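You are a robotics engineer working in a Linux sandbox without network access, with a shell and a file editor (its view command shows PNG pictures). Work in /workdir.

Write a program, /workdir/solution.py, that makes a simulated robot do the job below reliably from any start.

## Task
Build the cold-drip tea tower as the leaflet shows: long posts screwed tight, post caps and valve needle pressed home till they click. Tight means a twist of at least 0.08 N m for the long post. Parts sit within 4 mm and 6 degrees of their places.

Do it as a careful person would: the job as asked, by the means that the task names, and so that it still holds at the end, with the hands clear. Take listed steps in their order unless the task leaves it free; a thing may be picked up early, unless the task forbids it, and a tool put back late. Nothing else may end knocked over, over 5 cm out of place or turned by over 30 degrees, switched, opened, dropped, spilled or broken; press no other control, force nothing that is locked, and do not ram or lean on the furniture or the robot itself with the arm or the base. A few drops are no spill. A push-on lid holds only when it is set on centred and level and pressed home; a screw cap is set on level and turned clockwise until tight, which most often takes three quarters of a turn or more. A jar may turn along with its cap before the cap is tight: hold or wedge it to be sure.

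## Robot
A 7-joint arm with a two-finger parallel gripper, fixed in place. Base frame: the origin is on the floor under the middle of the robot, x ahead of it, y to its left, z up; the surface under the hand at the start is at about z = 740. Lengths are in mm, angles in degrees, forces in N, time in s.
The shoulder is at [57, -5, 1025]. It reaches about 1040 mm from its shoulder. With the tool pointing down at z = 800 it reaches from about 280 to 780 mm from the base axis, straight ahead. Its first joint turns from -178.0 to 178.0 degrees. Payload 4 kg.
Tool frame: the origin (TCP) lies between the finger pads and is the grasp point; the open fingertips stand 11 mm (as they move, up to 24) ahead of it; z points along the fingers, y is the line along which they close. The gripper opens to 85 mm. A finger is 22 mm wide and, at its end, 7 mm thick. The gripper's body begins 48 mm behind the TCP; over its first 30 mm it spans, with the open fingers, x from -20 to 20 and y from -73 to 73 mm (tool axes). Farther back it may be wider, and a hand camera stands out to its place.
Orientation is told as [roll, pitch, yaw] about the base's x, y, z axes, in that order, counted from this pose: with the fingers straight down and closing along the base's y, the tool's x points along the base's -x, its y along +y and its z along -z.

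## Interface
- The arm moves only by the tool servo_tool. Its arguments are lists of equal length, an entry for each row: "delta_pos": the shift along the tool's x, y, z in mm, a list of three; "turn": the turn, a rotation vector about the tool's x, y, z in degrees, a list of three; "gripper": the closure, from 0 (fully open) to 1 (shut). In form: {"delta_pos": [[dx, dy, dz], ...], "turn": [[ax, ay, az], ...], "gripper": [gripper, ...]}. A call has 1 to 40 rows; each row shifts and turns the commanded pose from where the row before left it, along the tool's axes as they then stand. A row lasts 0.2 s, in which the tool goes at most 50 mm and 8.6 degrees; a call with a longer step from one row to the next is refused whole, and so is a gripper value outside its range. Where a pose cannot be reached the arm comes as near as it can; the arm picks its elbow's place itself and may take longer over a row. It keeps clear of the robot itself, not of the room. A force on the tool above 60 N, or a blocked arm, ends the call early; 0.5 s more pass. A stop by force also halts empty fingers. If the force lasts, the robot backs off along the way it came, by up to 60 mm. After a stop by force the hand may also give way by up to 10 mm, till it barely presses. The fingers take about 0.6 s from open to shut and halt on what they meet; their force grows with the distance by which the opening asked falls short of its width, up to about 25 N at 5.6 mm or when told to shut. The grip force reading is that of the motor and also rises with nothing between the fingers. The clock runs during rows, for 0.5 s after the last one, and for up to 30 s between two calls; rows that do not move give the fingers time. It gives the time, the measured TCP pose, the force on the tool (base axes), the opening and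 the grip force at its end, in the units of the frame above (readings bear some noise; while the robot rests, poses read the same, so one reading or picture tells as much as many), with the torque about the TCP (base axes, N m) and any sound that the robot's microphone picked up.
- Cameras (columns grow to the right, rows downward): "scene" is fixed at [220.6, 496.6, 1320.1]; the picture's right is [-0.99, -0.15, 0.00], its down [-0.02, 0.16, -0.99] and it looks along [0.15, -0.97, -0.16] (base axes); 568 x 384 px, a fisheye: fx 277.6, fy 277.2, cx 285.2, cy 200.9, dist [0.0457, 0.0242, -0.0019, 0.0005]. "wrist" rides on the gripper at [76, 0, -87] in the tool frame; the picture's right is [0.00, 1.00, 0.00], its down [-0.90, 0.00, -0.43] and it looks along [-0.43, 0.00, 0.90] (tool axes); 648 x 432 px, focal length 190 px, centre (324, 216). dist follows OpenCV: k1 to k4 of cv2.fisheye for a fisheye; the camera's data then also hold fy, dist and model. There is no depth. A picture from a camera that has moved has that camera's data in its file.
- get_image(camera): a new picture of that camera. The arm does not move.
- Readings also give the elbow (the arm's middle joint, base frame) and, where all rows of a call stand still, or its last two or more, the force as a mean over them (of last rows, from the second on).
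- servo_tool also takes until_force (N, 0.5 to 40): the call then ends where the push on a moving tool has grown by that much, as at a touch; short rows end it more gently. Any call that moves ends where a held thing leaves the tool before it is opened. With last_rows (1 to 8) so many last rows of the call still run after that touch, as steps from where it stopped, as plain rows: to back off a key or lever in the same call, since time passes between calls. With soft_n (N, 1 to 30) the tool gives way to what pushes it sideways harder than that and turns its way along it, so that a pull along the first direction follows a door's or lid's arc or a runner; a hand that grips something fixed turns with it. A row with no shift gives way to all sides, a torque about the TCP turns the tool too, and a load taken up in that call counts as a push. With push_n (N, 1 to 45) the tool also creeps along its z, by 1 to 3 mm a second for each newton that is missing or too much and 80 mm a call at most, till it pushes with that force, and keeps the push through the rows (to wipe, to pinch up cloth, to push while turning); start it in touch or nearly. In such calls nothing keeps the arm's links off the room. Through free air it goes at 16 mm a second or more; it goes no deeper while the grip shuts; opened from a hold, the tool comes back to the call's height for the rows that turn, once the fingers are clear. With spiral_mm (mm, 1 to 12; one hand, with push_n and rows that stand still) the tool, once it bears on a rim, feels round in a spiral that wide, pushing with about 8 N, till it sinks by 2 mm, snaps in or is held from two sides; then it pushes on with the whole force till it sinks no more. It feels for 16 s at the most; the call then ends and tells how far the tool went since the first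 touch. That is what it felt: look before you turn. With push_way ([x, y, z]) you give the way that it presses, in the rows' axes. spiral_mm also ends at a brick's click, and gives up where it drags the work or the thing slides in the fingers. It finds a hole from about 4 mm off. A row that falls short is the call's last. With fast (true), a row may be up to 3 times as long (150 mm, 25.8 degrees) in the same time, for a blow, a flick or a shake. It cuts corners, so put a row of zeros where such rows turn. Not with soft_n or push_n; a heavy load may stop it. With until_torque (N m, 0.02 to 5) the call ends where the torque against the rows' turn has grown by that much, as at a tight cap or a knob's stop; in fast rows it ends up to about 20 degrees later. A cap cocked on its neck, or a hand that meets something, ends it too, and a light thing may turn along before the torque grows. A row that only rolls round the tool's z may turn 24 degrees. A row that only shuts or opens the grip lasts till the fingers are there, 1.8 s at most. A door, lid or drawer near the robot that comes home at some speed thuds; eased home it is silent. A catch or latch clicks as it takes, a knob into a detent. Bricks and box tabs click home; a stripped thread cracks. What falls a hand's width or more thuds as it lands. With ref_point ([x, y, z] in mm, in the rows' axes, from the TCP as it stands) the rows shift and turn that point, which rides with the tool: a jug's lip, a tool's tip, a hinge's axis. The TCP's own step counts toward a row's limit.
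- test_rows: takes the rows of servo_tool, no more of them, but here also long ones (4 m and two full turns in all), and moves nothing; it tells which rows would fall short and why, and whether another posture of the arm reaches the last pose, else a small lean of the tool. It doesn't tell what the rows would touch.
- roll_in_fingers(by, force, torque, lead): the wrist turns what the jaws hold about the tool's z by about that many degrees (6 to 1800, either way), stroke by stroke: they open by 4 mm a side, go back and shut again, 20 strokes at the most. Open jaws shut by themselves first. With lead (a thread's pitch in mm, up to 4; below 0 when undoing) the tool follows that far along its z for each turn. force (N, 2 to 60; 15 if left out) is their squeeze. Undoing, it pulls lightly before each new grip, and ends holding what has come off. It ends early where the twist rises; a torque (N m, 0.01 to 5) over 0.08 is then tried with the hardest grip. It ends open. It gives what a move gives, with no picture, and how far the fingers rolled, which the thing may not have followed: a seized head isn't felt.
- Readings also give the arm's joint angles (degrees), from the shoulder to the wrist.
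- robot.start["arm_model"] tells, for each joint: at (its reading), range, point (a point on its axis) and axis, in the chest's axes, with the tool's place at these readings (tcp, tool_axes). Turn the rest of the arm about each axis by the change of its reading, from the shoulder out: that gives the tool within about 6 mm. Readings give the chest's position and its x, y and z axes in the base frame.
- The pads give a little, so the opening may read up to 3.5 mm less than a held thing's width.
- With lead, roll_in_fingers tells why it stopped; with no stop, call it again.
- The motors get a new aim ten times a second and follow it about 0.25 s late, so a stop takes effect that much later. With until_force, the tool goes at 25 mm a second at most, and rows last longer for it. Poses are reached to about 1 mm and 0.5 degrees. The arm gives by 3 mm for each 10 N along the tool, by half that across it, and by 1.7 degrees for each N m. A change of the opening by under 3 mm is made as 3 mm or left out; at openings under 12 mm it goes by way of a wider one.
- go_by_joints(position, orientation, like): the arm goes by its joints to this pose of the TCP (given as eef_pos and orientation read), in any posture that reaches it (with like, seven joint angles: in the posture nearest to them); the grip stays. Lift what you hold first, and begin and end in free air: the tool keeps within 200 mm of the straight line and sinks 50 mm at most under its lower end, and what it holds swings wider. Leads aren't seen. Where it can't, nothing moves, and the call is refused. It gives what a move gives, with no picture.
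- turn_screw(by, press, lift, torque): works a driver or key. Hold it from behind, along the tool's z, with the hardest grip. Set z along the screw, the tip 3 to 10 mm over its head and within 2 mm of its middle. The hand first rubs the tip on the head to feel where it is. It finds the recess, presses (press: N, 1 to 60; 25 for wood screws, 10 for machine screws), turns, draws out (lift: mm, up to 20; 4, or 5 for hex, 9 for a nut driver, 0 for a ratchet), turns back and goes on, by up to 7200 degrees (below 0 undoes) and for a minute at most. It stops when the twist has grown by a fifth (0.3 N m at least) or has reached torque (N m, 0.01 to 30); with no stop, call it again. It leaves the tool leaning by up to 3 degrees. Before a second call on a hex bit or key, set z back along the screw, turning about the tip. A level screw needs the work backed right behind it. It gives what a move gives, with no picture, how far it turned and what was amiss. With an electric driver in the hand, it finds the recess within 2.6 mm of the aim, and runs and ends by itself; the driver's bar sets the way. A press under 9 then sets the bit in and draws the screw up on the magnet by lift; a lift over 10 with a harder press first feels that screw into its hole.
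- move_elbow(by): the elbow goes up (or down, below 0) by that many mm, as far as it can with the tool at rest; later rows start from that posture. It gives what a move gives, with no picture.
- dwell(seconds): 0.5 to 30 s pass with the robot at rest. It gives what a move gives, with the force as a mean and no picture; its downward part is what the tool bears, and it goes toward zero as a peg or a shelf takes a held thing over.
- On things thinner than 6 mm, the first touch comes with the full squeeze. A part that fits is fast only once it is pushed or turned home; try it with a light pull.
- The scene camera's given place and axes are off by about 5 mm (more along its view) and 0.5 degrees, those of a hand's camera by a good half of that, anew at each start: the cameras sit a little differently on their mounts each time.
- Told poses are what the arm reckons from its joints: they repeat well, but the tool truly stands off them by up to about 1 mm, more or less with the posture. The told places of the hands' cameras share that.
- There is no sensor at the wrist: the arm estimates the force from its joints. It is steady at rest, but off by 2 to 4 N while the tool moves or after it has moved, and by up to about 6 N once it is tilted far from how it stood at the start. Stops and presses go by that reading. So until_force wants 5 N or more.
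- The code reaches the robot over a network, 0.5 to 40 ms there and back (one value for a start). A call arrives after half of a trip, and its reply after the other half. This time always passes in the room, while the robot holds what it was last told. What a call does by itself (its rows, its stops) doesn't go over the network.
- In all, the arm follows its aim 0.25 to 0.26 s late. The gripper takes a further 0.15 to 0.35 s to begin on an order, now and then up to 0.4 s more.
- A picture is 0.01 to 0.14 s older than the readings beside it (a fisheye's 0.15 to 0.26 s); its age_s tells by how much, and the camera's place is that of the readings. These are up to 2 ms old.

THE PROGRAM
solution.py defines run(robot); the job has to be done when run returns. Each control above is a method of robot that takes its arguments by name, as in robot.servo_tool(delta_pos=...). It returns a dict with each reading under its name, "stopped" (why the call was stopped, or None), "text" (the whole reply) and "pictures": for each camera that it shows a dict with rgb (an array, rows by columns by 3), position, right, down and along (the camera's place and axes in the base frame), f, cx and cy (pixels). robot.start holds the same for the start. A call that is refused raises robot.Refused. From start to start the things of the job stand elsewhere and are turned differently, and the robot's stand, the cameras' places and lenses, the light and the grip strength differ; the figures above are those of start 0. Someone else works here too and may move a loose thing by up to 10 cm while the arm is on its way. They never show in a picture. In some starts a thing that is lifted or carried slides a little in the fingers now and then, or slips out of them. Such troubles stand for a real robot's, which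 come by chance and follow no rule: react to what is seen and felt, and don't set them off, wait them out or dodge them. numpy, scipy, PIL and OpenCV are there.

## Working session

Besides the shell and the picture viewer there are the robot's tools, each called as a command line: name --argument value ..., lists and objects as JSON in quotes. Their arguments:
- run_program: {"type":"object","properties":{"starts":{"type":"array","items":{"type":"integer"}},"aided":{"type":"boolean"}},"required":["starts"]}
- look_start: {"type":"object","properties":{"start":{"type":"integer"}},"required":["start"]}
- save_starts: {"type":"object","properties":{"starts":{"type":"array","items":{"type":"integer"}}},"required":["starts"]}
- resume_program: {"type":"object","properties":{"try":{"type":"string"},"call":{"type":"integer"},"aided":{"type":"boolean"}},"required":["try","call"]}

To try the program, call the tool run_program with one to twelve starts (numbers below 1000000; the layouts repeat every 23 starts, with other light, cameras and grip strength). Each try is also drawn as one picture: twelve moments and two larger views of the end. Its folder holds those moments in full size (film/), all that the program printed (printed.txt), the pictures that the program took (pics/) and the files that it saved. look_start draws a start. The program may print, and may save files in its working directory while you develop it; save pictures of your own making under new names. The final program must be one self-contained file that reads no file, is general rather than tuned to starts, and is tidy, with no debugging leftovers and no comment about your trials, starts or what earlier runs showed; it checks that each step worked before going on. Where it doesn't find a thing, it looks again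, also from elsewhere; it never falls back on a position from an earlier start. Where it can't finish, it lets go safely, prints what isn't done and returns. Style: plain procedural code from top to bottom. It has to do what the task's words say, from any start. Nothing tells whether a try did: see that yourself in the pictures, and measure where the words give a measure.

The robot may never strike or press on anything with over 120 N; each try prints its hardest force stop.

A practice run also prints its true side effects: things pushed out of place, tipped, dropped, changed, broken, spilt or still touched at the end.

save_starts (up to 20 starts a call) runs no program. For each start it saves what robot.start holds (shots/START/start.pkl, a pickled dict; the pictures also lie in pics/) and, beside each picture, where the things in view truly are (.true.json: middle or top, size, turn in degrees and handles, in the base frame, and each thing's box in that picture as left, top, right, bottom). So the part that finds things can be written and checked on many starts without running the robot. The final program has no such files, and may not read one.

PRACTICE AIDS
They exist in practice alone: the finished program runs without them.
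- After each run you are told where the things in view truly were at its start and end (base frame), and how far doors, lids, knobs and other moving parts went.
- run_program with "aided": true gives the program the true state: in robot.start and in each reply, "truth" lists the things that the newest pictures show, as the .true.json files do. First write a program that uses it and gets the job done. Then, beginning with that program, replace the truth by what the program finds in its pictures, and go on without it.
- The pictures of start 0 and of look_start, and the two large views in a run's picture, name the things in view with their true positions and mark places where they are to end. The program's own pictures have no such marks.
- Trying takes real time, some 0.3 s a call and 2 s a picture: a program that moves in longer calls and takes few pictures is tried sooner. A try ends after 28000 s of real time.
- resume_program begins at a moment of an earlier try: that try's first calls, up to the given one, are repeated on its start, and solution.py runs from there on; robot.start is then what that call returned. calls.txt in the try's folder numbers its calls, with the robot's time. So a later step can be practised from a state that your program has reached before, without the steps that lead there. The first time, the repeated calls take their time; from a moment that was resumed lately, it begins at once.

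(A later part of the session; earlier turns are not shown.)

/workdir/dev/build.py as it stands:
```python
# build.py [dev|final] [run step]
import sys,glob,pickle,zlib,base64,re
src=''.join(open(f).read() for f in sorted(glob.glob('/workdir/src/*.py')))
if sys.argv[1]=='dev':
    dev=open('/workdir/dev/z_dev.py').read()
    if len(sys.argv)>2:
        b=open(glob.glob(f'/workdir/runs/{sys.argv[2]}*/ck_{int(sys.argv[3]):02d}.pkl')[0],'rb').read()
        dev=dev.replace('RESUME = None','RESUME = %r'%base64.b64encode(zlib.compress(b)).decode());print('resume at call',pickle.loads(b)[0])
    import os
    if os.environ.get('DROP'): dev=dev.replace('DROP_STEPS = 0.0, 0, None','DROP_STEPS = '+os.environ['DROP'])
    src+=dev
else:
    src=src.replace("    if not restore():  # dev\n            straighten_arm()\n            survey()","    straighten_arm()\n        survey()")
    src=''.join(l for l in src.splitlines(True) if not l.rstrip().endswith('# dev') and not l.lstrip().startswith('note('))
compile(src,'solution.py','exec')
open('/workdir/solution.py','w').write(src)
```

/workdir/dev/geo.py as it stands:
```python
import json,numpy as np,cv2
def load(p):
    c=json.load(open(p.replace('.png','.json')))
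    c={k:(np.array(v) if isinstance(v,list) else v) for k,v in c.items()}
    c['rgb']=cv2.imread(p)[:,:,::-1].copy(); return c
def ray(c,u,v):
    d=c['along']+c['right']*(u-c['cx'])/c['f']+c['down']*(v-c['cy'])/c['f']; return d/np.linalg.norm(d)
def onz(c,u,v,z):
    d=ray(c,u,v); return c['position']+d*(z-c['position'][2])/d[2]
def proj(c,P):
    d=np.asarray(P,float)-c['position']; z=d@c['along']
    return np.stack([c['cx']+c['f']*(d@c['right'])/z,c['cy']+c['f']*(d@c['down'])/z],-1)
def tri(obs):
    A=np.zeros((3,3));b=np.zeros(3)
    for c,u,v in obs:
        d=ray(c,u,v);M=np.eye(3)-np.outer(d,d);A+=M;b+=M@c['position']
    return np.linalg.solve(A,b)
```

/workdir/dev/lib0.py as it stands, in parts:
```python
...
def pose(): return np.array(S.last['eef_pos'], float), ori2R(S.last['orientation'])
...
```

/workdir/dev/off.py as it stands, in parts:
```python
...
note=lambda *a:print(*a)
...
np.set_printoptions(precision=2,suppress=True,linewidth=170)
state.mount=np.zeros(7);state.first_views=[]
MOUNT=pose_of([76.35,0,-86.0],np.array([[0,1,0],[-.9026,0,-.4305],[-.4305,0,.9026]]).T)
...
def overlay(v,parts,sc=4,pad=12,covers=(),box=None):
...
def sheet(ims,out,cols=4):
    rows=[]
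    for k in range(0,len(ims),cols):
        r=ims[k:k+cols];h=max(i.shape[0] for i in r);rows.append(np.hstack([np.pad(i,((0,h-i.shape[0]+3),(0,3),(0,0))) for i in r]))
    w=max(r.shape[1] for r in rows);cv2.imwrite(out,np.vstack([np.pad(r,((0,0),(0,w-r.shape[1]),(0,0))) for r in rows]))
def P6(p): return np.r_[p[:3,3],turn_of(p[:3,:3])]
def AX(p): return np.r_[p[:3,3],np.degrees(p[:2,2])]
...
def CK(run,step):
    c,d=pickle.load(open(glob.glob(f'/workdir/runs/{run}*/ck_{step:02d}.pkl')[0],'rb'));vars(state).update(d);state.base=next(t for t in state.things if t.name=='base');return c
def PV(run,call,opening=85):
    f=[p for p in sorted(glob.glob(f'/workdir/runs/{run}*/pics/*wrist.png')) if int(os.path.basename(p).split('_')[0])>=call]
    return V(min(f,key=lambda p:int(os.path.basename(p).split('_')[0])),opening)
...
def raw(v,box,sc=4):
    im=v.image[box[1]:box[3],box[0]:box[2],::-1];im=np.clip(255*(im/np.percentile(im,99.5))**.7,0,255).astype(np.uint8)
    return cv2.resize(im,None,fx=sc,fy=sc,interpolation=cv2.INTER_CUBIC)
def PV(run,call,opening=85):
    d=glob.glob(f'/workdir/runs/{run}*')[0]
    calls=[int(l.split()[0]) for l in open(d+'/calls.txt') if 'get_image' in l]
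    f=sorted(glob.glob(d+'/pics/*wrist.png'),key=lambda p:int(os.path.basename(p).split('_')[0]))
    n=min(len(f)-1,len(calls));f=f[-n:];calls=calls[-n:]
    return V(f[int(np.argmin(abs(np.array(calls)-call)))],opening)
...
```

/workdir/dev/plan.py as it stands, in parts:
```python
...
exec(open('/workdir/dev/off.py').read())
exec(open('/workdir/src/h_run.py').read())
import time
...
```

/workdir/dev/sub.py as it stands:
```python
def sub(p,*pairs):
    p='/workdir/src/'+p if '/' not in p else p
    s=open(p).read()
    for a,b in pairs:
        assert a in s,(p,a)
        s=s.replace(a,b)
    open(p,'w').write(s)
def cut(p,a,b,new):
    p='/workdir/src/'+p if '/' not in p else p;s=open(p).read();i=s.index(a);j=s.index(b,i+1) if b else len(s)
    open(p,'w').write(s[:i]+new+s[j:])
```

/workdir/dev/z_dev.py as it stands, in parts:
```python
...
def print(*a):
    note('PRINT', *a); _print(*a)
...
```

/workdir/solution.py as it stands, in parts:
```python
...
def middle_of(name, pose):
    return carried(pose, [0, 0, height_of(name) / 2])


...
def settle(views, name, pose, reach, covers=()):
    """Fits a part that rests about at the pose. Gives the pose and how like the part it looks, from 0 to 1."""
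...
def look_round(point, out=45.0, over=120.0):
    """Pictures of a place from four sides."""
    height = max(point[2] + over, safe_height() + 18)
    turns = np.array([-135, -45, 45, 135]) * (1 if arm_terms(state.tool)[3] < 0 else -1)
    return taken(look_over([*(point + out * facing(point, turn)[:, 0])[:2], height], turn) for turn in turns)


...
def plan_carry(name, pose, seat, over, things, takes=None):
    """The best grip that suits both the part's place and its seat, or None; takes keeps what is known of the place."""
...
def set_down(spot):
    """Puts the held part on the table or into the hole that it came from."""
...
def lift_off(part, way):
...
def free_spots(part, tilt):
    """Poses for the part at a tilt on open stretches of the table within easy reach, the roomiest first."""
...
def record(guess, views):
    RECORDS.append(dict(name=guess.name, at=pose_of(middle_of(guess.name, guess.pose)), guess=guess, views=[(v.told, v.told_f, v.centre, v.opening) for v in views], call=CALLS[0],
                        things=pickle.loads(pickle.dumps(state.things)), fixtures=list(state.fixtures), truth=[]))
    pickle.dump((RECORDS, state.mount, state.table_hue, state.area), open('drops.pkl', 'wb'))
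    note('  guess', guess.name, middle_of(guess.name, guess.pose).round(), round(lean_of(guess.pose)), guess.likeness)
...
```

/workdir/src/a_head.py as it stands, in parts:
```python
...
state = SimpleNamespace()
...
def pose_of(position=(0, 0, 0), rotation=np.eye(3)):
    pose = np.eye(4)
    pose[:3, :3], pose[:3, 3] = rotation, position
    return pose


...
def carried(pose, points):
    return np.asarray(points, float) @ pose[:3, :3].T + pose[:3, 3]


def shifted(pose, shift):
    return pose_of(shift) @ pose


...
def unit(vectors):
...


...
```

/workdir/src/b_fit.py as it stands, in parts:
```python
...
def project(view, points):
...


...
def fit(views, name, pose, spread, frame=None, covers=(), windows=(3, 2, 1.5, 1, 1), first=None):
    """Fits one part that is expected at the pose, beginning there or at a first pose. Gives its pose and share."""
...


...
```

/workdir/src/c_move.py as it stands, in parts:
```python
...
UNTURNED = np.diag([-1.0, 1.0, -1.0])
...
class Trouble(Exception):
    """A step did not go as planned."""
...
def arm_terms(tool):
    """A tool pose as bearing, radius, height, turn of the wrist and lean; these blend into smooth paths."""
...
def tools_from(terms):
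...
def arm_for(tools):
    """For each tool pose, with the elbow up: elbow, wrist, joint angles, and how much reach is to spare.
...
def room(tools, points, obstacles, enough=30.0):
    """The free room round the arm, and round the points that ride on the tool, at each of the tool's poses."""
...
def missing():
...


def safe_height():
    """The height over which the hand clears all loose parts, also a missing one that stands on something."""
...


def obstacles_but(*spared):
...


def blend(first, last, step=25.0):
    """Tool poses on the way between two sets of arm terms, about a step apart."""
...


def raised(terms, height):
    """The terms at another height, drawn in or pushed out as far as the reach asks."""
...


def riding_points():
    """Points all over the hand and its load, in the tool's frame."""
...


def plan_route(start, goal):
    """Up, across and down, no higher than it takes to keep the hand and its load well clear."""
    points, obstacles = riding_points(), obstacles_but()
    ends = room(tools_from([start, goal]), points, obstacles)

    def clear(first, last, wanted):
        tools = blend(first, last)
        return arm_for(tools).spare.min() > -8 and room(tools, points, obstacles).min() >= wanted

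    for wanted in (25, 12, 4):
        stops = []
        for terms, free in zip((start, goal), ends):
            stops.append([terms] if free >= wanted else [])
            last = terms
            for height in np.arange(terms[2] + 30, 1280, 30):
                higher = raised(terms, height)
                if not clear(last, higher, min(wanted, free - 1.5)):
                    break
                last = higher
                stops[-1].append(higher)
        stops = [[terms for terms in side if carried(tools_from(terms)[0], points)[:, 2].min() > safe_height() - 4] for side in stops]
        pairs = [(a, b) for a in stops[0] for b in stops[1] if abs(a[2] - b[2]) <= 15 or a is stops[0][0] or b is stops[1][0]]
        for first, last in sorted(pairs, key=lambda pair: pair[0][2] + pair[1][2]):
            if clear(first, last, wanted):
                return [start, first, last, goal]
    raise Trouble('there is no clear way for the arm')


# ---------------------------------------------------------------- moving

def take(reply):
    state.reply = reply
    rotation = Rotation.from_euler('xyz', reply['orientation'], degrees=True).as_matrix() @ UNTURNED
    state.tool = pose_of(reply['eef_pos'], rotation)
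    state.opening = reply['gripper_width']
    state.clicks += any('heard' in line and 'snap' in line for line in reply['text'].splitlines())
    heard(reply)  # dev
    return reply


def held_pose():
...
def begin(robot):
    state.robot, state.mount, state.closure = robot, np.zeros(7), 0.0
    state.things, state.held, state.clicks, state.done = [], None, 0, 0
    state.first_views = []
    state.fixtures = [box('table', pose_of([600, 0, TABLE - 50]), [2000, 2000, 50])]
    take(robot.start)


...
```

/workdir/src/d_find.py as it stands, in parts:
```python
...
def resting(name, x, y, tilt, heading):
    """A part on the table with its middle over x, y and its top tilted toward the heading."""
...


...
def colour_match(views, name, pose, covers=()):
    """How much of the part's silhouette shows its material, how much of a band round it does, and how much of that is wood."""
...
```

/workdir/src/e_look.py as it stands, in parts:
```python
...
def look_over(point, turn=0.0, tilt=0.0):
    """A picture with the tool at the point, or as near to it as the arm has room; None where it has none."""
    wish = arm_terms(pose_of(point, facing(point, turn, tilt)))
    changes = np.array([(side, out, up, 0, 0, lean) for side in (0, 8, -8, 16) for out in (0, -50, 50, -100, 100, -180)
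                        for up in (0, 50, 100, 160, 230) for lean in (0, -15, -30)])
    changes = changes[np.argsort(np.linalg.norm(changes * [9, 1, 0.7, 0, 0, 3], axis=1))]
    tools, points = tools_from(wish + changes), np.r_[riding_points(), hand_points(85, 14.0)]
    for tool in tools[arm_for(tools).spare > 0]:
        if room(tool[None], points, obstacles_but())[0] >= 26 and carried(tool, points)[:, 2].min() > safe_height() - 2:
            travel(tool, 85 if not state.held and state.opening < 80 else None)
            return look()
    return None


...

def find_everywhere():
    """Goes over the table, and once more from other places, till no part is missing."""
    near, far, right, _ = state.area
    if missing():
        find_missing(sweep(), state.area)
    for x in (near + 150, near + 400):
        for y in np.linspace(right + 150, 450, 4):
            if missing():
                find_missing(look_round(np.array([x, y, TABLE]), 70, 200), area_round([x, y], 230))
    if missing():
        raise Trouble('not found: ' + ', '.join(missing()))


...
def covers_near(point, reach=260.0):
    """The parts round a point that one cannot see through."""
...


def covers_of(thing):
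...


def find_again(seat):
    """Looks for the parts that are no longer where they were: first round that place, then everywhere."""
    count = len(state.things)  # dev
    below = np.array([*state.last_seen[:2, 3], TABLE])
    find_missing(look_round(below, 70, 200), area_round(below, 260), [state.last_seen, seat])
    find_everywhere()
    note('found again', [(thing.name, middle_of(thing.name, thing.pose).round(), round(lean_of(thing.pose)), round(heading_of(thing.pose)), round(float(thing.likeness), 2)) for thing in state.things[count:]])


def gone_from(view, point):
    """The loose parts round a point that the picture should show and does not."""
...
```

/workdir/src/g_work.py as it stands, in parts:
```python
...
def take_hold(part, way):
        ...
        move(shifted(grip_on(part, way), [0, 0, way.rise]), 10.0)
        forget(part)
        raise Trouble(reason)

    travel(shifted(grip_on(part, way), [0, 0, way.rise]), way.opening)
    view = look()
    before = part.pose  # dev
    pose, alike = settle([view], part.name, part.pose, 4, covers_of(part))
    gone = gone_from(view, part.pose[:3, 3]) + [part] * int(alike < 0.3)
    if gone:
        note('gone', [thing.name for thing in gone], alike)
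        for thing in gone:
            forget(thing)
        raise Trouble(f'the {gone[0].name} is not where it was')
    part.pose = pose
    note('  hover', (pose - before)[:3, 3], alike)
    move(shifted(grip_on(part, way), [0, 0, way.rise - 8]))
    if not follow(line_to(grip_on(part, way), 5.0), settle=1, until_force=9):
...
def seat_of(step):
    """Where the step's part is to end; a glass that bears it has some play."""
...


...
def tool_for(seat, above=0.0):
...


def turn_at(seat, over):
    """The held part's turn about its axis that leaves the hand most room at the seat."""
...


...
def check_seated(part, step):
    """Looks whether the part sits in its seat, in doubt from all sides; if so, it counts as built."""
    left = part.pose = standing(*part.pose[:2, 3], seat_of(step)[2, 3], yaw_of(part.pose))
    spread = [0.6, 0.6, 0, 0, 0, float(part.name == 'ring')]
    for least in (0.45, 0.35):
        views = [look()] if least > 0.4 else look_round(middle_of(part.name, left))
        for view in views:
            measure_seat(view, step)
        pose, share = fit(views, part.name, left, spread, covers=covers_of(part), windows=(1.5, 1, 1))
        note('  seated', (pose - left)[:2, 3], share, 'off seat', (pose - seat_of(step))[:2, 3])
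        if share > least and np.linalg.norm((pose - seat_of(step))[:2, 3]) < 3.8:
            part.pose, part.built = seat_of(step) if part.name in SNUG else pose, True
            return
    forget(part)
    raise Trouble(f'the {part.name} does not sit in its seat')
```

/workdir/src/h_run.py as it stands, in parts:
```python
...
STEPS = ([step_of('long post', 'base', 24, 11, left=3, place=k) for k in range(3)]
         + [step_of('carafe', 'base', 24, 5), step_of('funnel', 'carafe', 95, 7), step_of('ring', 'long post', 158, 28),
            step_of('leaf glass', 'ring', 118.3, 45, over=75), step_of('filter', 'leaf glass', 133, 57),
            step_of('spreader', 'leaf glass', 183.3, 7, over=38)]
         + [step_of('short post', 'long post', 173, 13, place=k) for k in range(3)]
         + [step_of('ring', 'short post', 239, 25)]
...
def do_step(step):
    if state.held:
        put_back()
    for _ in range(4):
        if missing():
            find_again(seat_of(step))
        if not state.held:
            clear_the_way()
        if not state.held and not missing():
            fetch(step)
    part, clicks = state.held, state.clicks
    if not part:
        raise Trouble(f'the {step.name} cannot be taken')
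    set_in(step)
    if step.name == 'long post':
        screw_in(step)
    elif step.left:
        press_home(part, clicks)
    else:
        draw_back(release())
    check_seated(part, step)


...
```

```bash
cd /workdir && cat > dev/q.py <<'E'
exec(open('/workdir/dev/off.py').read())
CK('035_start81',7)
print(P6(state.base.pose),[(t.name,t.pose[:3,3].round()) for t in state.things if not t.built])
f=[t for t in state.things if t.name=='filter'][0]
state.tool=pose_of([631.4,-117.8,880.5],Rotation.from_euler('xyz',[-2,-21.9,168.8],degrees=True).as_matrix()@UNTURNED)
g=pose_of([630.7,-117.7,788.8],state.tool[:3,:3])
ax=np.radians([-55.66,11.27]);z=np.r_[ax,np.sqrt(1-ax@ax)]
x=unit(np.cross([0,1,0],z));f.pose=pose_of([653.93,-121.86,760.68],np.c_[x,np.cross(z,x),z])
state.held=f;state.in_hand=np.linalg.inv(g)@f.pose;state.opening=7.5
spot=resting('filter',748.89-36,-183.5-8,104,193.6)
print(AX(spot))
goal=tool_for(spot@turn_at(spot,19),19)
a,b=arm_terms(state.tool),arm_terms(goal);print(a,b)
for t in (a,b):
  for h in np.arange(t[2],1200,30):
    r=raised(t,h);T=tools_from(r)
    print(r,arm_for(T).spare,room(T,riding_points(),obstacles_but()),carried(T[0],riding_points())[:,2].min())
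E
python dev/q.py
```

```text
[514.32 -68.78 740.    -0.     0.    29.89] [('ring', array([591., 143., 740.])), ('lid', array([ 394., -245.,  740.])), ('cap', array([ 467., -368.,  740.])), ('cap', array([ 514., -430.,  740.])), ('spreader', array([ 811., -473.,  740.])), ('filter', array([ 673., -127.,  740.])), ('cap', array([ 473., -510.,  740.])), ('ice grid', array([ 416., -433.,  740.])), ('needle', array([392., 332., 746.])), ('short post', array([441., 324., 746.])), ('water glass', array([ 591., -587.,  740.])), ('short post', array([539., 307., 746.])), ('short post', array([490., 316., 746.]))]
[ 747.78 -183.06  761.2   -54.04  -13.07]
[-11.65 583.42 880.5    0.06   1.88  21.91] [-16.13 683.05 797.64  29.1   -1.4   -0.47]
[-11.65 583.42 880.5    0.06   1.88  21.91] [10.65] [27.49] 832.4008723738381
[-11.65 578.42 910.5    0.06   1.88  21.91] [4.91] [2.21] 862.4008723738381
[-11.65 563.42 940.5    0.06   1.88  21.91] [4.15] [3.11] 892.4008723738381
[-11.65 548.42 970.5    0.06   1.88  21.91] [1.01] [25.21] 922.4008723738381
[ -11.65  523.42 1000.5     0.06    1.88   21.91] [2.94] [30.] 952.4008723738381
[ -11.65  498.42 1030.5     0.06    1.88   21.91] [1.7] [30.] 982.4008723738381
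[ -11.65  468.42 1060.5     0.06    1.88   21.91] [0.4] [30.] 1012.4008723738381
[ -11.65  583.42 1090.5     0.06    1.88   21.91] [-80.07] [30.] 1042.400872373838
[ -11.65  583.42 1120.5     0.06    1.88   21.91] [-85.84] [30.] 1072.400872373838
[ -11.65  583.42 1150.5     0.06    1.88   21.91] [-91.41] [30.] 1102.400872373838
[ -11.65  583.42 1180.5     0.06    1.88   21.91] [-103.34] [30.] 1132.400872373838
[-16.13 683.05 797.64  29.1   -1.4   -0.47] [38.51] [19.01] 759.0143998455998
[-16.13 683.05 827.64  29.1   -1.4   -0.47] [34.27] [30.] 789.0143998455998
[-16.13 683.05 857.64  29.1   -1.4   -0.47] [28.76] [30.] 819.0143998455998
[-16.13 683.05 887.64  29.1   -1.4   -0.47] [22.01] [30.] 849.0143998455998
[-16.13 683.05 917.64  29.1   -1.4   -0.47] [14.05] [30.] 879.0143998455998
[-16.13 683.05 947.64  29.1   -1.4   -0.47] [4.93] [30.] 909.0143998455998
[-16.13 673.05 977.64  29.1   -1.4   -0.47] [4.01] [30.] 939.0143998455998
[ -16.13  663.05 1007.64   29.1    -1.4    -0.47] [1.7] [30.] 969.0143998455998
[ -16.13  648.05 1037.64   29.1    -1.4    -0.47] [2.5] [30.] 999.0143998455997
[ -16.13  633.05 1067.64   29.1    -1.4    -0.47] [1.75] [30.] 1029.0143998455997
[ -16.13  613.05 1097.64   29.1    -1.4    -0.47] [3.68] [30.] 1059.0143998455997
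[ -16.13  593.05 1127.64   29.1    -1.4    -0.47] [2.83] [30.] 1089.0143998455997
[ -16.13  563.05 1157.64   29.1    -1.4    -0.47] [0.48] [30.] 1119.0143998455997
[ -16.13  683.05 1187.64   29.1    -1.4    -0.47] [-104.33] [30.] 1149.0143998455997
```

```bash
cd /workdir && grep -n "STEP 16" -A60 runs/035_start82/log.txt | cut -c1-220 | head -n 75
```

```text
321:[678] STEP 16 water glass
322-[680]   tower [-0.16  0.09  0.34  0.19 -0.09  0.08] 0.87
323-[680]   way [ 449.97 -380.64  740.      0.     -0.  ] merit 19.52 open 77.4 tilt 0.0 terms [-44.31 544.94 821.33  19.31   0.     0.  ]
324-[683]   faint water glass 0.18
325-[683] gone ['water glass', 'water glass'] 0.21
326-[683] PRINT Trouble: the water glass is not where it was
327-[700]   guess water glass [ 434. -402.  770.] 90 0.72
328-[700] found again [('water glass', array([ 433., -401.,  770.]), 90, 52, 0.75)]
329-[705]   tower [ 0.34  0.16  0.38 -0.12  0.12  0.39] 0.89
330-[705]   way [ 404.13 -438.55  769.7    35.08   45.3 ] merit -9.46 open 77.4 tilt 45.0 terms [-44.06 543.89 778.42 -83.69 -44.73  -4.94]
331-[710]   hover [-0.59  0.76 -0.  ] 0.69
332-[713]   close [ 0.55 -0.97 -0.  ] 0.52 off [ 0.3   0.12  1.01  0.11 -0.12  0.17]
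333-[715]   width 59.2
334-[715]   in hand [-0.04  0.   -0.73  0.    0.3  -0.  ]
335-[725]   held [-0.26 -0.47  0.1   0.06  0.1  -0.  ] 0.35 free [-1.54  0.02  1.84  0.17 -3.61 -0.  ] 0.51
336-[725]     SLID
337-[727]   held [-0.    0.04 -0.01  0.    0.04 -0.  ] 0.52 free [-0.01  0.04 -0.    0.01  0.05 -0.  ] 0.51
338-[730]     at 32 [ 0.27 -0.99 -0.66 -0.05 -0.18  0.08]
339-[731]     short 28.62 [ 0.45 -0.95] [0.0, -0.4, 0.5] [-0.27, -0.22, 0.11]
340-[734]   held [ 0.11  0.06 -0.19  0.05 -0.01 -0.  ] 0.53 free [ 0.15  0.09 -0.25  0.09 -0.04 -0.  ] 0.53
341-[737]     at 32 [-0.18 -0.7   0.02 -0.22  0.21 -0.29]
342-[738]     short 28.62 [-0.18 -0.9 ] [0.5, -1.0, 1.0] [-0.3, -0.07, 0.02]
343-[741]   held [ 0.05  0.04 -0.06  0.04  0.03 -0.  ] 0.53 free [ 0.06  0.05 -0.07  0.05  0.03 -0.  ] 0.53
344-[744]     at 32 [ 0.43  0.34  0.32 -0.04 -0.11  0.22]
345-[745]     short 28.9 [0.11 0.28] [2.7, -1.5, 1.1] [0.03, 0.06, -0.22]
346-[748]   held [-0.    0.05  0.11  0.04  0.01 -0.  ] 0.53 free [-0.02  0.07  0.14  0.06  0.03 -0.  ] 0.53
347-[751]     at 32 [-0.14  0.23  0.24 -0.05 -0.01 -0.38]
348-[754]     short 0.84 [ 0.14 -0.55] [0.4, -1.3, 1.4] [-0.09, -0.12, -0.02]
349-[758]   tower [-0.37  0.44  0.27  0.1  -0.05 -0.33] 0.77
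350-[758]   seated [-0.12  0.35] 0.34 off seat [ 0.56 -1.83]
351-[768]   tower [-0.37 -0.3   0.41  0.06  0.26  0.03] 0.77
352-[768]   tower [ 0.28  0.22  0.74  0.18 -0.05 -0.16] 0.75
353-[768]   tower [-0.08 -0.15  0.47 -0.27 -0.17  0.09] 0.7
354-[768]   tower [ 0.11  0.35  0.59 -0.25  0.26 -0.  ] 0.73
355-[768]   seated [ 0.1  -0.42] 0.33 off seat [ 0.83 -2.71]
356-[768] PRINT Trouble: the water glass does not sit in its seat
357-[784]   guess water glass [ 497.  127. 1003.] 140 0.34
358-[797]     SOUND heard: pop
359-[799]     SOUND heard: pop, pop, thud
360-[799] PRINT Trouble: the arm fell short of its goal
361-[842]   guess water glass [905. 460. 770.] 90 0.19
362-[906] PRINT Trouble: not found: water glass
363-[906] PRINT Stopped: not found: water glass
364-[906] PRINT Not done: water glass, needle, ice grid, lid
365-[907] PRINT END done 16 cpu 209 time 1811.2
```

```bash
cd /workdir && cat > dev/q.py <<'E'
exec(open('/workdir/dev/off.py').read())
exec(open('/workdir/dev/sub.py').read())
CK('035_start82',16)
st=STEPS[16]
seat=seat_of(st);print(P6(seat))
ims=[]
for c in (758,760,763,766,768):
    v=PV('035_start82',c,67 if c==758 else 85)
    p,s=fit([v],'water glass',seat,[1.5,1.5,0,0,0,0],covers=covers_near(seat[:3,3]),windows=(2,1.5,1,1))
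    p2,s2=fit([v],'water glass',seat,[1.5,1.5,3,3,3,0],covers=covers_near(seat[:3,3]),windows=(3,2,1.5,1,1))
    print(c,v.path,(p-seat)[:3,3],s,AX(p2)-AX(seat),s2,colour_match([v],'water glass',p,covers_near(seat[:3,3])))
    ims.append(overlay(v,[('water glass',p)],sc=480,pad=30,covers=covers_near(seat[:3,3])))
sheet(ims,'v/a.png',3)
E
python dev/q.py
```

```text
[499.53 126.2  956.     0.     0.   -62.91]
758 /workdir/runs/035_start82/pics/808_wrist.png [-0.38  0.74  0.  ] 0.5952209132964801 [-0.24  0.7   0.11 -0.12  0.12] 0.6039971971645439 [0.51 0.   0.04]
760 /workdir/runs/035_start82/pics/808_wrist.png [-0.38  0.74  0.  ] 0.5952209132964801 [-0.24  0.7   0.11 -0.12  0.12] 0.6039971971645439 [0.51 0.   0.04]
763 /workdir/runs/035_start82/pics/812_wrist.png [-0.72  1.4   0.  ] 0.5903060509223218 [-2.74  2.15 -0.18  1.29 -0.49] 0.7051785606794425 [0.26 0.   0.78]
766 /workdir/runs/035_start82/pics/816_wrist.png [-0.78  1.45  0.  ] 0.5958747095132222 [ 1.31 -0.62  0.44 -1.12  1.15] 0.6892191896069824 [0.27 0.03 0.76]
768 /workdir/runs/035_start82/pics/818_wrist.png [-0.22  1.92 -0.  ] 0.5229606703504874 [-0.8  -1.03  0.2   0.23  1.65] 0.6471549535254633 [0.28 0.05 0.71]
```

```bash
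cd /workdir && grep -n "STEP 17" -A70 runs/035_start79/log.txt | cut -c1-220 | head -n 75; grep -n "STEP 17" -A22 runs/035_start84/log.txt | cut -c1-220
```

```text
268:[502] STEP 17 needle
269-[502]   way [486.94 393.61 746.    -0.     0.  ] merit 15.43 open 26 tilt 10.0 terms [ 42.67 578.9  867.04   2.33   0.41  -9.99]
270-[505]   hover [-0.76 -0.92 -0.  ] 0.85
271-[508]   close [ 0.05 -0.6   0.  ] 0.9 off [ 0.3  -0.43 -0.1   0.06 -0.06 -0.23]
272-[509]   width 8.0
273-[509]   in hand [-0.12 -0.   -0.05 -0.   -0.1  -0.  ]
274-[512]   held [0.29 0.04 0.21 0.07 0.05 0.  ] 0.87 free [0.   0.05 0.75 0.09 0.41 0.  ] 0.91
275-[513]     SOUND heard: thud
276-[513]     STOP FORCED: the held thing left the tool
277-[513] PRINT Trouble: the needle slipped out of the fingers
278-[589]   guess needle [584. 644. 805.] 0 0.15
279-[630]   guess needle [581. 317. 744.] 90 0.62
280-[630] found again [('needle', array([582., 316., 744.]), 90, 146, 0.69)]
281-[630] ASIDE needle [630.48 283.28 743.95 -47.55  31.97] [548.85 273.01 743.95 -31.91 -47.59] 90.0
282-[630]   way [630.48 283.28 743.95 -47.55  31.97] merit 16.17 open 26 tilt 90.0 terms [ 31.33 609.39 765.95 114.76  -0.    -0.  ]
283-[633]   hover [0.21 0.38 0.  ] 0.69
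284-[636]   close [ 0.28 -0.22  0.  ] 0.53 off [-0.12  0.35  0.72 -0.16 -0.1  -0.33]
285-[638]   width 8.0
286-[638]   in hand [-0.06  0.   -0.35 -0.   -0.1  -0.  ]
287-[641]   held [-0.22  0.13 -0.35 -0.   -0.21  0.  ] 0.61 free [-0.07  0.13 -1.84  0.    0.45  0.  ] 0.67
288-[641]     SLID
289-[644]   held [-0.18  0.05  0.03  0.    0.07  0.  ] 0.64 free [-0.14  0.06 -0.17  0.    0.64  0.  ] 0.64
290-[648]     at 6.0 [-0.    0.02 -0.3   0.12  0.04 -0.16]
291-[649]     short 1.7 [0.08 0.29] [-0.1, -1.3, 1.1] [-0.12, 0.01, 0.12]
292-[652]   way [548.93 273.3  743.95 -31.91 -47.59] merit -23.01 open 26 tilt 56.0 terms [  22.51  458.24  767.91 -146.35   18.84  -28.3 ]
293-[655]   hover [-0.57  0.22 -0.  ] 0.83
294-[658]   close [0.87 1.65 0.  ] 0.88 off [ 0.23 -1.6   0.59 -0.04  0.02  0.13]
295-[660]   elbow 61.0 [-17.2  162.15  45.87] [-22.7, 51.5, -40.3, 128.5, -11.7, -13.5, -111.7]
296-[661]   width 7.6
297-[661]   in hand [-0.27  0.   -0.25 -0.   -0.2  -0.  ]
298-[664]   held [-0.08  0.1  -0.04 -0.01  0.04 -0.  ] 0.61 free [-0.    0.1  -0.2   0.    0.14  0.  ] 0.6
299-[672]   held [-0.17  0.33 -0.06 -0.04  0.22 -0.  ] 0.61 free [ 0.08  0.5   2.39 -0.05 -0.72 -0.  ] 0.64
300-[672]   tower [-0.03  0.03 -0.35 -0.03  0.06 -0.  ] 0.6
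301-[672]   bearer [-0.02  0.14] 0.57
302-[675]     at 14 [ 0.01  0.54  1.1   0.06 -0.15  0.06]
303-[678]     short -1.93 [2.06 0.54] [0.7, -1.4, 0.1] [-0.26, 0.16, 0.25]
304-[679]   pressed [595.4, 17.8, 1067.7] [0.6, -0.3, 17.3] 3
305-[682]   eased [593.9, 17.2, 1067.8] [0.1, -0.5, 3.3] 3
306-[690]   pressed [614.1, 29.0, 1101.4] [-1.1, -1.0, 29.4] 3
307-[693]   eased [614.4, 29.0, 1101.6] [-0.7, 0.8, 11.6] 3
308-[698]   pressed [614.4, 28.9, 1101.4] [-0.1, -0.1, 28.1] 3
309-[701]   eased [614.3, 28.6, 1101.9] [-0.4, 0.0, 10.3] 3
310-[702] PRINT Trouble: the needle did not click
311-[702]   way [615.01  28.89 949.89  -0.33  -0.16] merit 12.27 open 26 tilt 10.0 terms [   2.77  555.59 1070.92  107.32    9.69    2.64]
312-[705]   hover [ 0.4  2.1 -0. ] 0.47
313-[708]   close [-0.18 -0.01 -0.  ] 0.47 off [-0.27 -0.06  0.42 -0.05 -0.21 -0.09]
314-[709]   width 8.0
315-[709]   in hand [-0.27 -0.    0.25 -0.   -0.16 -0.  ]
316-[712]   held [-0.05  0.07 -0.02  0.03 -0.08  0.  ] 0.53 free [ 0.03  0.01  5.45 -0.07 -0.09 -0.  ] 0.66
317-[712]     SLID
318-[714]   held [-0.09  0.13 -0.04  0.   -0.11 -0.  ] 0.59 free [-0.07  0.25 -0.44  0.05 -2.38  0.  ] 0.75
319-[714]     SLID
320-[714]   tower [ 0.41 -0.27 -0.08 -0.07  0.14  0.  ] 0.61
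321-[714]   bearer [0.25 0.16] 0.53
322-[716]   held [0.06 0.02 0.04 0.07 0.02 0.  ] 0.69 free [-0.02  0.05 -2.44  0.08 -0.57  0.  ] 0.76
323-[716]   tower [-0.27  0.27  0.1  -0.06  0.02 -0.  ] 0.67
324-[716]   bearer [-0.    0.04] 0.61
325-[719]     at 14 [-0.32  0.12 -0.41 -0.06  0.1   0.28]
326-[722]     short -5.01 [ 0.5  -0.16] [0.2, 0.7, -0.6] [-0.1, 0.19, 0.13]
327-[725]   held [ 0.04  0.03  0.03  0.04 -0.01  0.  ] 0.67 free [-0.03  0.08 -2.65  0.06 -0.58  0.  ] 0.68
328-[725]   tower [ 0.14 -0.19  0.2  -0.02  0.02  0.  ] 0.66
329-[725]   bearer [-0.01  0.  ] 0.61
330-[728]     at 14 [-0.45  0.4  -0.22  0.28  0.04 -0.14]
331-[731]     short -4.93 [0.53 0.78] [-0.1, -0.6, -0.1] [-0.01, -0.04, 0.23]
332-[734]   held [-0.04  0.06 -0.05  0.02  0.05  0.  ] 0.65 free [-0.02  0.12 -2.66  0.04 -0.58  0.  ] 0.74
333-[734]     SLID
334-[734]   tower [ 0.17 -0.03 -0.25  0.    0.06  0.  ] 0.66
335-[734]   bearer [0.13 0.06] 0.6
336-[738]     at 14 [ 0.27  0.03 -0.49 -0.05 -0.11 -0.43]
337-[741]     short -0.59 [ 0.67 -0.17] [-1.0, -0.9, 1.0] [-0.07, -0.03, -0.01]
338-[742]   pressed [612.7, 29.1, 1081.7] [-2.2, -0.9, 21.2] 3
307:[629] STEP 17 needle
308-[629]   way [498.33 354.47 746.     0.     0.  ] merit 19.95 open 26 tilt 0.0 terms [ 38.96 563.72 865.5    1.04   0.     0.  ]
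309-[632]   hover [-1.51 -0.3  -0.  ] 0.85
310-[635]   close [-0.62 -0.41  0.  ] 0.91 off [-0.69  0.18 -0.55 -0.04  0.11  0.2 ]
311-[637]   width 8.1
312-[637]   in hand [ 0.28 -0.   -0.6   0.    0.1   0.  ]
313-[640]   held [ 0.03 -0.24  0.03 -0.05 -0.02 -0.  ] 0.68 free [ 0.   -0.31  0.01 -0.09 -0.4  -0.  ] 0.74
314-[642]   held [ 0.03 -0.1  -0.02 -0.06  0.1   0.  ] 0.74 free [ 0.03 -0.13  0.02 -0.1   0.32  0.  ] 0.72
315-[642]   tower [ 0.02  0.04  0.45 -0.04  0.01 -0.02] 0.69
316-[642]   bearer [0.15 0.01] 0.64
317-[645]     at 14 [-0.12 -0.72 -0.4  -0.11 -0.08 -0.02]
318-[648]     SOUND heard: snap
319-[648]     short 3.59 [-0.22 -0.41] [-2.1, -0.9, -0.9] [0.33, -0.18, 0.01]
320-[649]   pressed [515.8, -19.2, 1078.8] [-2.1, -2.8, 20.4] 4
321-[652]   eased [516.0, -19.2, 1078.8] [-0.8, -2.8, 6.8] 4
322-[656]   tower [ 0.16 -0.05  0.2  -0.08  0.01 -0.04] 0.68
323-[656]   bearer [0.15 0.1 ] 0.65
324-[656]   seated [-0.56  0.64] 0.76 off seat [1.55 0.07]
325-[656] STEP 18 ice grid
326-[656]   way [ 317.64 -443.65  740.     -0.     -0.  ] merit 19.95 open 33 tilt 0.0 terms [-59.85 513.03 816.5   -0.15   0.     0.  ]
327-[659]   hover [0.61 0.4  0.  ] 0.87
328-[662]   close [ 0.05 -0.02  0.  ] 0.92 off [-0.16  1.17  0.   -0.07  0.3  -0.05]
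329-[664]   width 14.8
```

View /workdir/v/leaf.png

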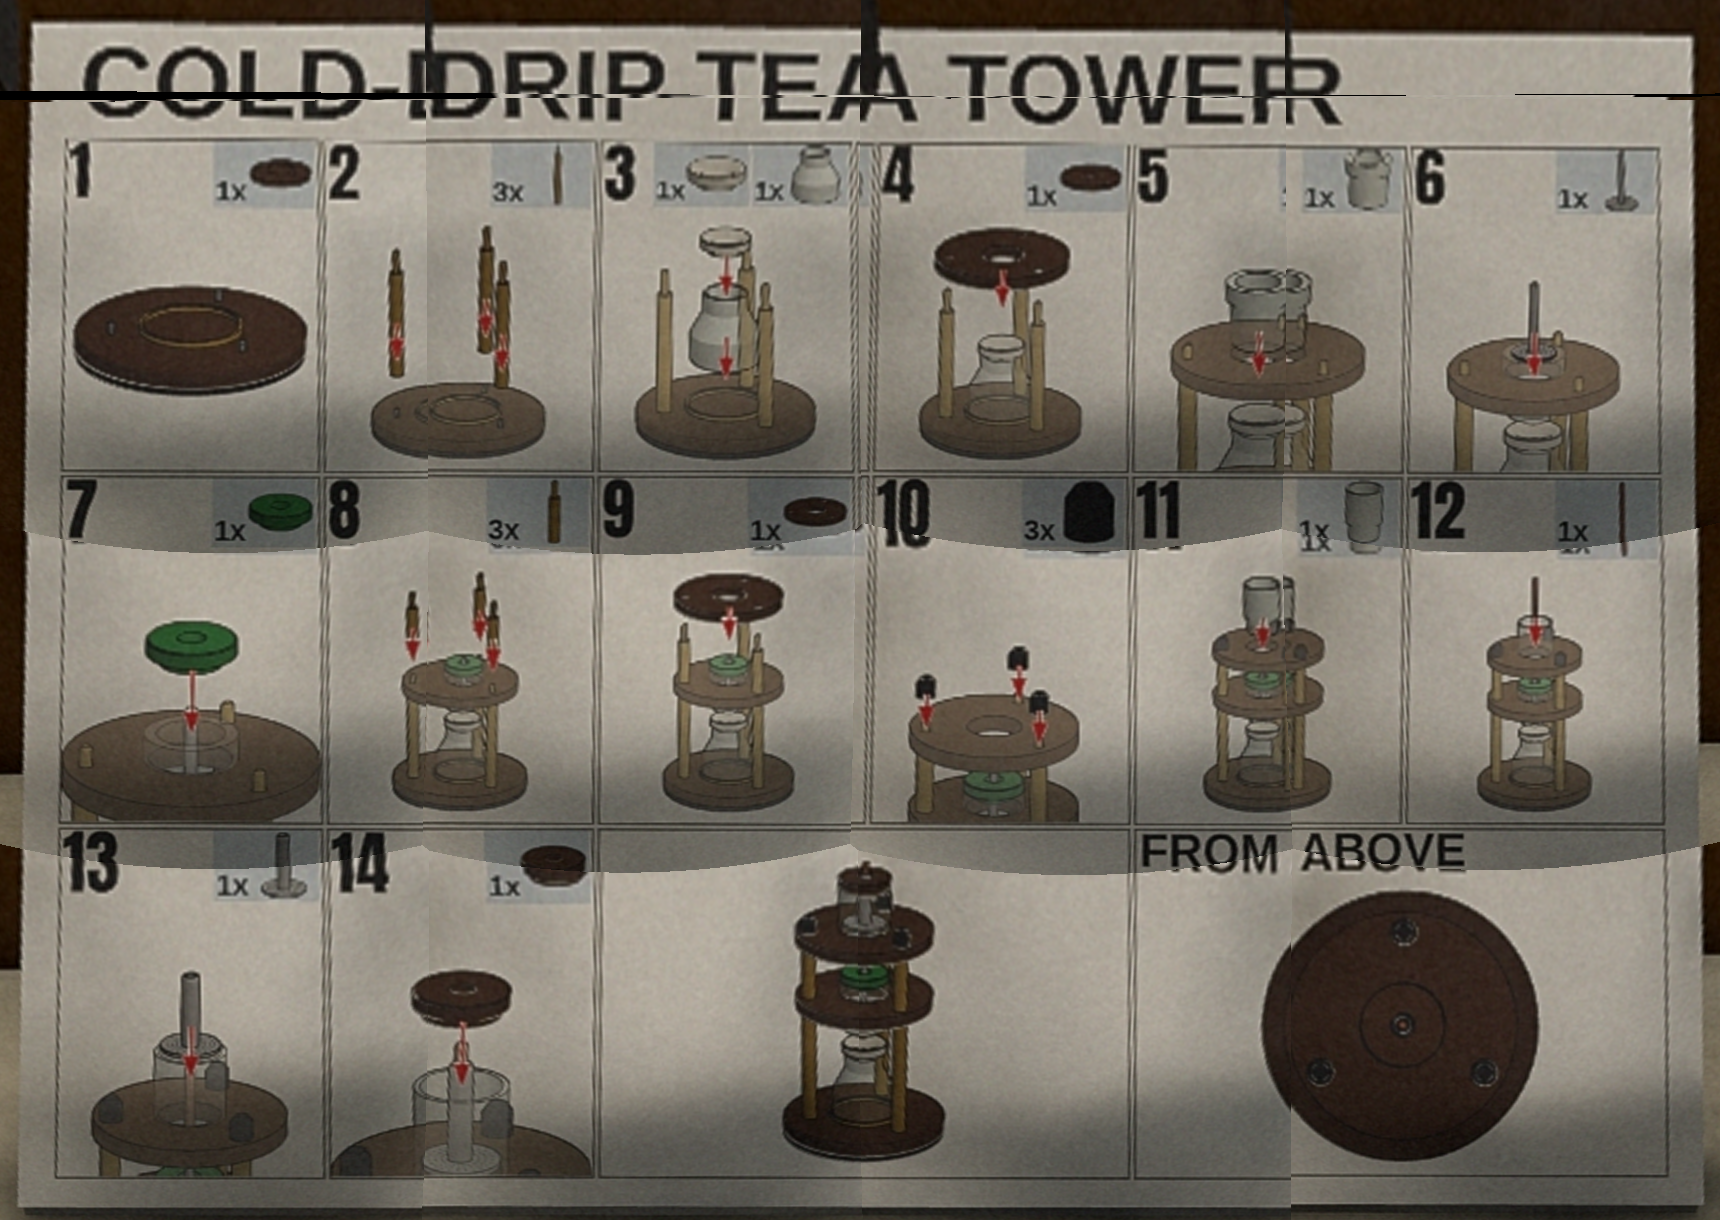

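```bash
cd /workdir && cat > dev/q.py <<'E'
exec(open('/workdir/dev/off.py').read())
T=pickle.load(open('runs/035_start79/truth.pkl','rb'))
names=set()
last=None
for c,t in T:
    for x in t:
        names.add(x['name'])
        if 'needle' in x['name'] or 'valve' in x['name']:
            s=str({k:v for k,v in x.items() if k!='box'})
            if s!=last: print(c,s)
            last=s
print(names)
E
python dev/q.py | cut -c1-250 | tail -n 30; ls runs/035_start79; tail -n 5 runs/035_start79/printed.txt
```

```text
{'ice grid', 'tower base', 'short leaf glass', 'glass carafe', 'drip spreader', 'carafe funnel', 'tall water glass', 'stemmed leaf filter', 'long post', 'wooden lid', 'short post', 'post cap', 'shelf ring'}
calls.txt
ck_00.pkl
ck_01.pkl
ck_02.pkl
ck_03.pkl
ck_04.pkl
ck_05.pkl
ck_06.pkl
ck_07.pkl
ck_08.pkl
ck_09.pkl
ck_10.pkl
ck_11.pkl
ck_12.pkl
ck_13.pkl
ck_14.pkl
ck_15.pkl
ck_16.pkl
ck_17.pkl
drops.pkl
film
film.png
log.txt
moves.txt
pics
printed.txt
solution.py
truth.pkl
Trouble: the needle is not where it was
Trouble: not found: needle
Stopped: not found: needle
Not done: needle, ice grid, lid
END done 17 cpu 150 time 1726.7
```

```bash
cd /workdir && cat > dev/q.py <<'E'
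exec(open('/workdir/dev/off.py').read())
CK('035_start79',17)
def lying(x,y,ax,ay):
    z=unit(np.r_[ax,ay,0]);xx=np.array([0,0,-1.]);return pose_of([x,y,743.95],np.c_[xx,np.cross(z,xx),z])
A=lying(630.48,283.28,-47.55,31.97);B=lying(548.93,273.3,-31.91,-47.59)
ims=[]
for c,P in ((621,A),(624,A),(627,A),(630,A),(633,A),(636,A),(655,B),(658,B)):
    v=PV('035_start79',c)
    for z in (2,116):
        p=carried(P,[0,0,z]);q=project(v,p).astype(int);d=np.linalg.norm(p-v.camera[:3,3])
        r=int(16*v.f/d)
        b=(max(q[0]-r,0),max(q[1]-r,0),q[0]+r,q[1]+r)
        try: im=cv2.resize(raw(v,b,1),(200,200),interpolation=cv2.INTER_CUBIC)
        except Exception: im=np.zeros((200,200,3),np.uint8)
        cv2.putText(im,f'{c} z{z} d{d:.0f}',(2,12),0,.45,(255,0,0));ims.append(im)
sheet(ims,'v/a.png',6)
E
python dev/q.py
```

```text
(no output)
```

View /workdir/v/a.png

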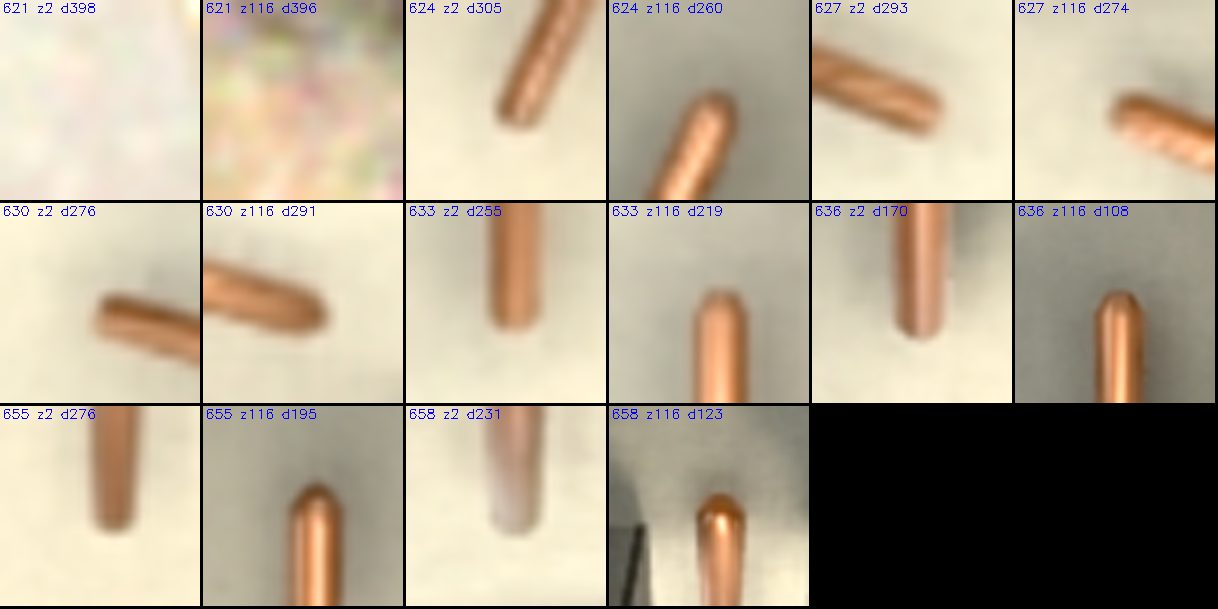

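```bash
cd /workdir && grep -l "found again.*needle" runs/*/log.txt; grep -h "found again.*needle" runs/*/log.txt; grep -c "Trouble: the needle" runs/*/log.txt | grep -v ":0"
```

```text
runs/026_start57/log.txt
runs/035_start79/log.txt
[516] found again [('needle', array([407.59, 483.02, 746.  ,  -0.  ,  -0.  ]), np.float64(0.76))]
[630] found again [('needle', array([582., 316., 744.]), 90, 146, 0.69)]
runs/035_start79/log.txt:4
```

```bash
cd /workdir && cat > dev/e1.py <<'E'
exec(open('dev/sub.py').read())
cut('src/c_move.py','def plan_route(start, goal):','# ---------------------------------------------------------------- moving','''def plan_route(start, goal):
    """Up, across and down, no higher than it takes to keep the hand and its load well clear."""
    points, obstacles = riding_points(), obstacles_but() + state.maybe_there
    ends = room(tools_from([start, goal]), points, obstacles)

    def clear(first, last, wanted):
        tools = blend(first, last)
        return arm_for(tools).spare.min() > -8 and room(tools, points, obstacles).min() >= wanted

    def high(terms):
        return carried(tools_from(terms)[0], points)[:, 2].min() > safe_height() - 4

    def straight_up(terms, wanted):
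        stops = [terms]
        for height in np.arange(terms[2] + 30, 1280, 30):
            higher = raised(terms, height)
            if not clear(stops[-1], higher, wanted):
                break
            stops.append(higher)
        return stops

    def aslant(terms, wanted):
        random = np.random.default_rng(0)
        options = terms + random.uniform([-16, -150, 30, 0, 0, 0], [16, 150, 280, 0, 0, 0], (80, 6))
        options[:, 4:] *= random.uniform(0, 1, (80, 1))
        return list(itertools.islice((option for option in options if high(option) and clear(terms, option, wanted)), 6))

    for wanted, straight in ((25, True), (12, True), (12, False), (4, True), (4, False)):
        stops = []
        for terms, free in zip((start, goal), ends):
            least = min(wanted, free - 1.5)
            above = straight_up(terms, least)[int(free < wanted):] + ([] if straight else aslant(terms, least))
            stops.append(list(filter(high, above)))
        pairs = [(a, b) for a in stops[0] for b in stops[1] if abs(a[2] - b[2]) <= 15 or a is stops[0][0] or b is stops[1][0] or not straight]
        for first, last in sorted(pairs, key=lambda pair: pair[0][2] + pair[1][2])[:150]:
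            if clear(first, last, wanted):
                return [start, first, last, goal]
    raise Trouble('there is no clear way for the arm')


''')
sub('src/c_move.py',("    state.first_views = []\n","    state.first_views, state.maybe_there = [], []\n"))
sub('src/e_look.py',("room(tool[None], points, obstacles_but())[0] >= 26","room(tool[None], points, obstacles_but() + state.maybe_there)[0] >= 26"),
('''def find_again(seat):
    """Looks for the parts that are no longer where they were: first round that place, then everywhere."""
''','''def find_again(name, seat):
    """Looks for the parts that are no longer where they were: first round that place, then everywhere.

    The part that is due may have dropped into its seat, so the hand keeps clear of that.
    """
    state.maybe_there = [SimpleNamespace(name=name, pose=seat)] * (name in missing())
'''),
("""    find_everywhere()
    note('found again'""","""    find_everywhere()
    state.maybe_there = []
    note('found again'"""))
sub('src/h_run.py',("find_again(seat_of(step))","find_again(step.name, seat_of(step))"))
sub('src/g_work.py',("""        pose, share = fit(views, part.name, left, spread, covers=covers_of(part), windows=(1.5, 1, 1))
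""","""        starts = left, shifted(left, (seat_of(step) - left)[:3, 3])
        pose, share = max((fit(views, part.name, start, spread, covers=covers_of(part), windows=(2, 1.5, 1, 1)) for start in starts), key=lambda pair: pair[1])
"""),("spread = [0.6, 0.6, 0, 0, 0, float(part.name == 'ring')]","spread = [0.8, 0.8, 0, 0, 0, float(part.name == 'ring')]"),
("""    gone = gone_from(view, part.pose[:3, 3]) + [part] * int(alike < 0.3)
""","""    gone = [thing for thing in gone_from(view, part.pose[:3, 3]) if thing is not part] + [part] * int(alike < 0.3)
"""))
sub('dev/off.py',("state.first_views=[]","state.first_views=[];state.maybe_there=[]"))
E
python dev/e1.py && cat > dev/q.py <<'E'
exec(open('/workdir/dev/off.py').read())
import time
CK('035_start81',7)
f=[t for t in state.things if t.name=='filter'][0]
state.tool=pose_of([631.4,-117.8,880.5],Rotation.from_euler('xyz',[-2,-21.9,168.8],degrees=True).as_matrix()@UNTURNED)
g=pose_of([630.7,-117.7,788.8],state.tool[:3,:3])
ax=np.radians([-55.66,11.27]);z=np.r_[ax,np.sqrt(1-ax@ax)]
x=unit(np.cross([0,1,0],z));f.pose=pose_of([653.93,-121.86,760.68],np.c_[x,np.cross(z,x),z])
state.held=f;state.in_hand=np.linalg.inv(g)@f.pose;state.opening=7.5
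spot=resting('filter',748.89-36,-183.5-8,104,193.6)
goal=tool_for(spot@turn_at(spot,19),19)
a,b=arm_terms(state.tool),arm_terms(goal)
t=time.time();print(np.array(plan_route(a,b)),time.time()-t)
E
python dev/q.py
```

```text
[[-11.65 583.42 880.5    0.06   1.88  21.91]
 [-18.06 560.22 917.58   0.06   0.67   7.78]
 [-16.13 683.05 887.64  29.1   -1.4   -0.47]
 [-16.13 683.05 797.64  29.1   -1.4   -0.47]] 0.13116121292114258
```

```bash
cd /workdir && cat > dev/x_needle.py <<'E'

def build(robot):
    rng = np.random.default_rng(int(state.base.pose[0, 3]))
    part = next(t for t in state.things if t.name == 'needle')
    for k in range(4):
        spots = free_spots(part, 90)
        takes = {}
        for i in rng.permutation(len(spots)):
            way = plan_carry('needle', part.pose, spots[i], 20, obstacles_but(part), takes)
            if way and way.room > 8: break
        else: return
        lift_off(part, way)
        set_down(spots[i])
        if missing(): return
        views = look_round(middle_of('needle', part.pose))
        part.pose, alike = settle(views, 'needle', part.pose, 9)
        part.likeness = alike
        record(SimpleNamespace(**vars(part)), views)
E
python dev/build.py dev && cat dev/x_needle.py >> solution.py
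```

```text
(no output)
```

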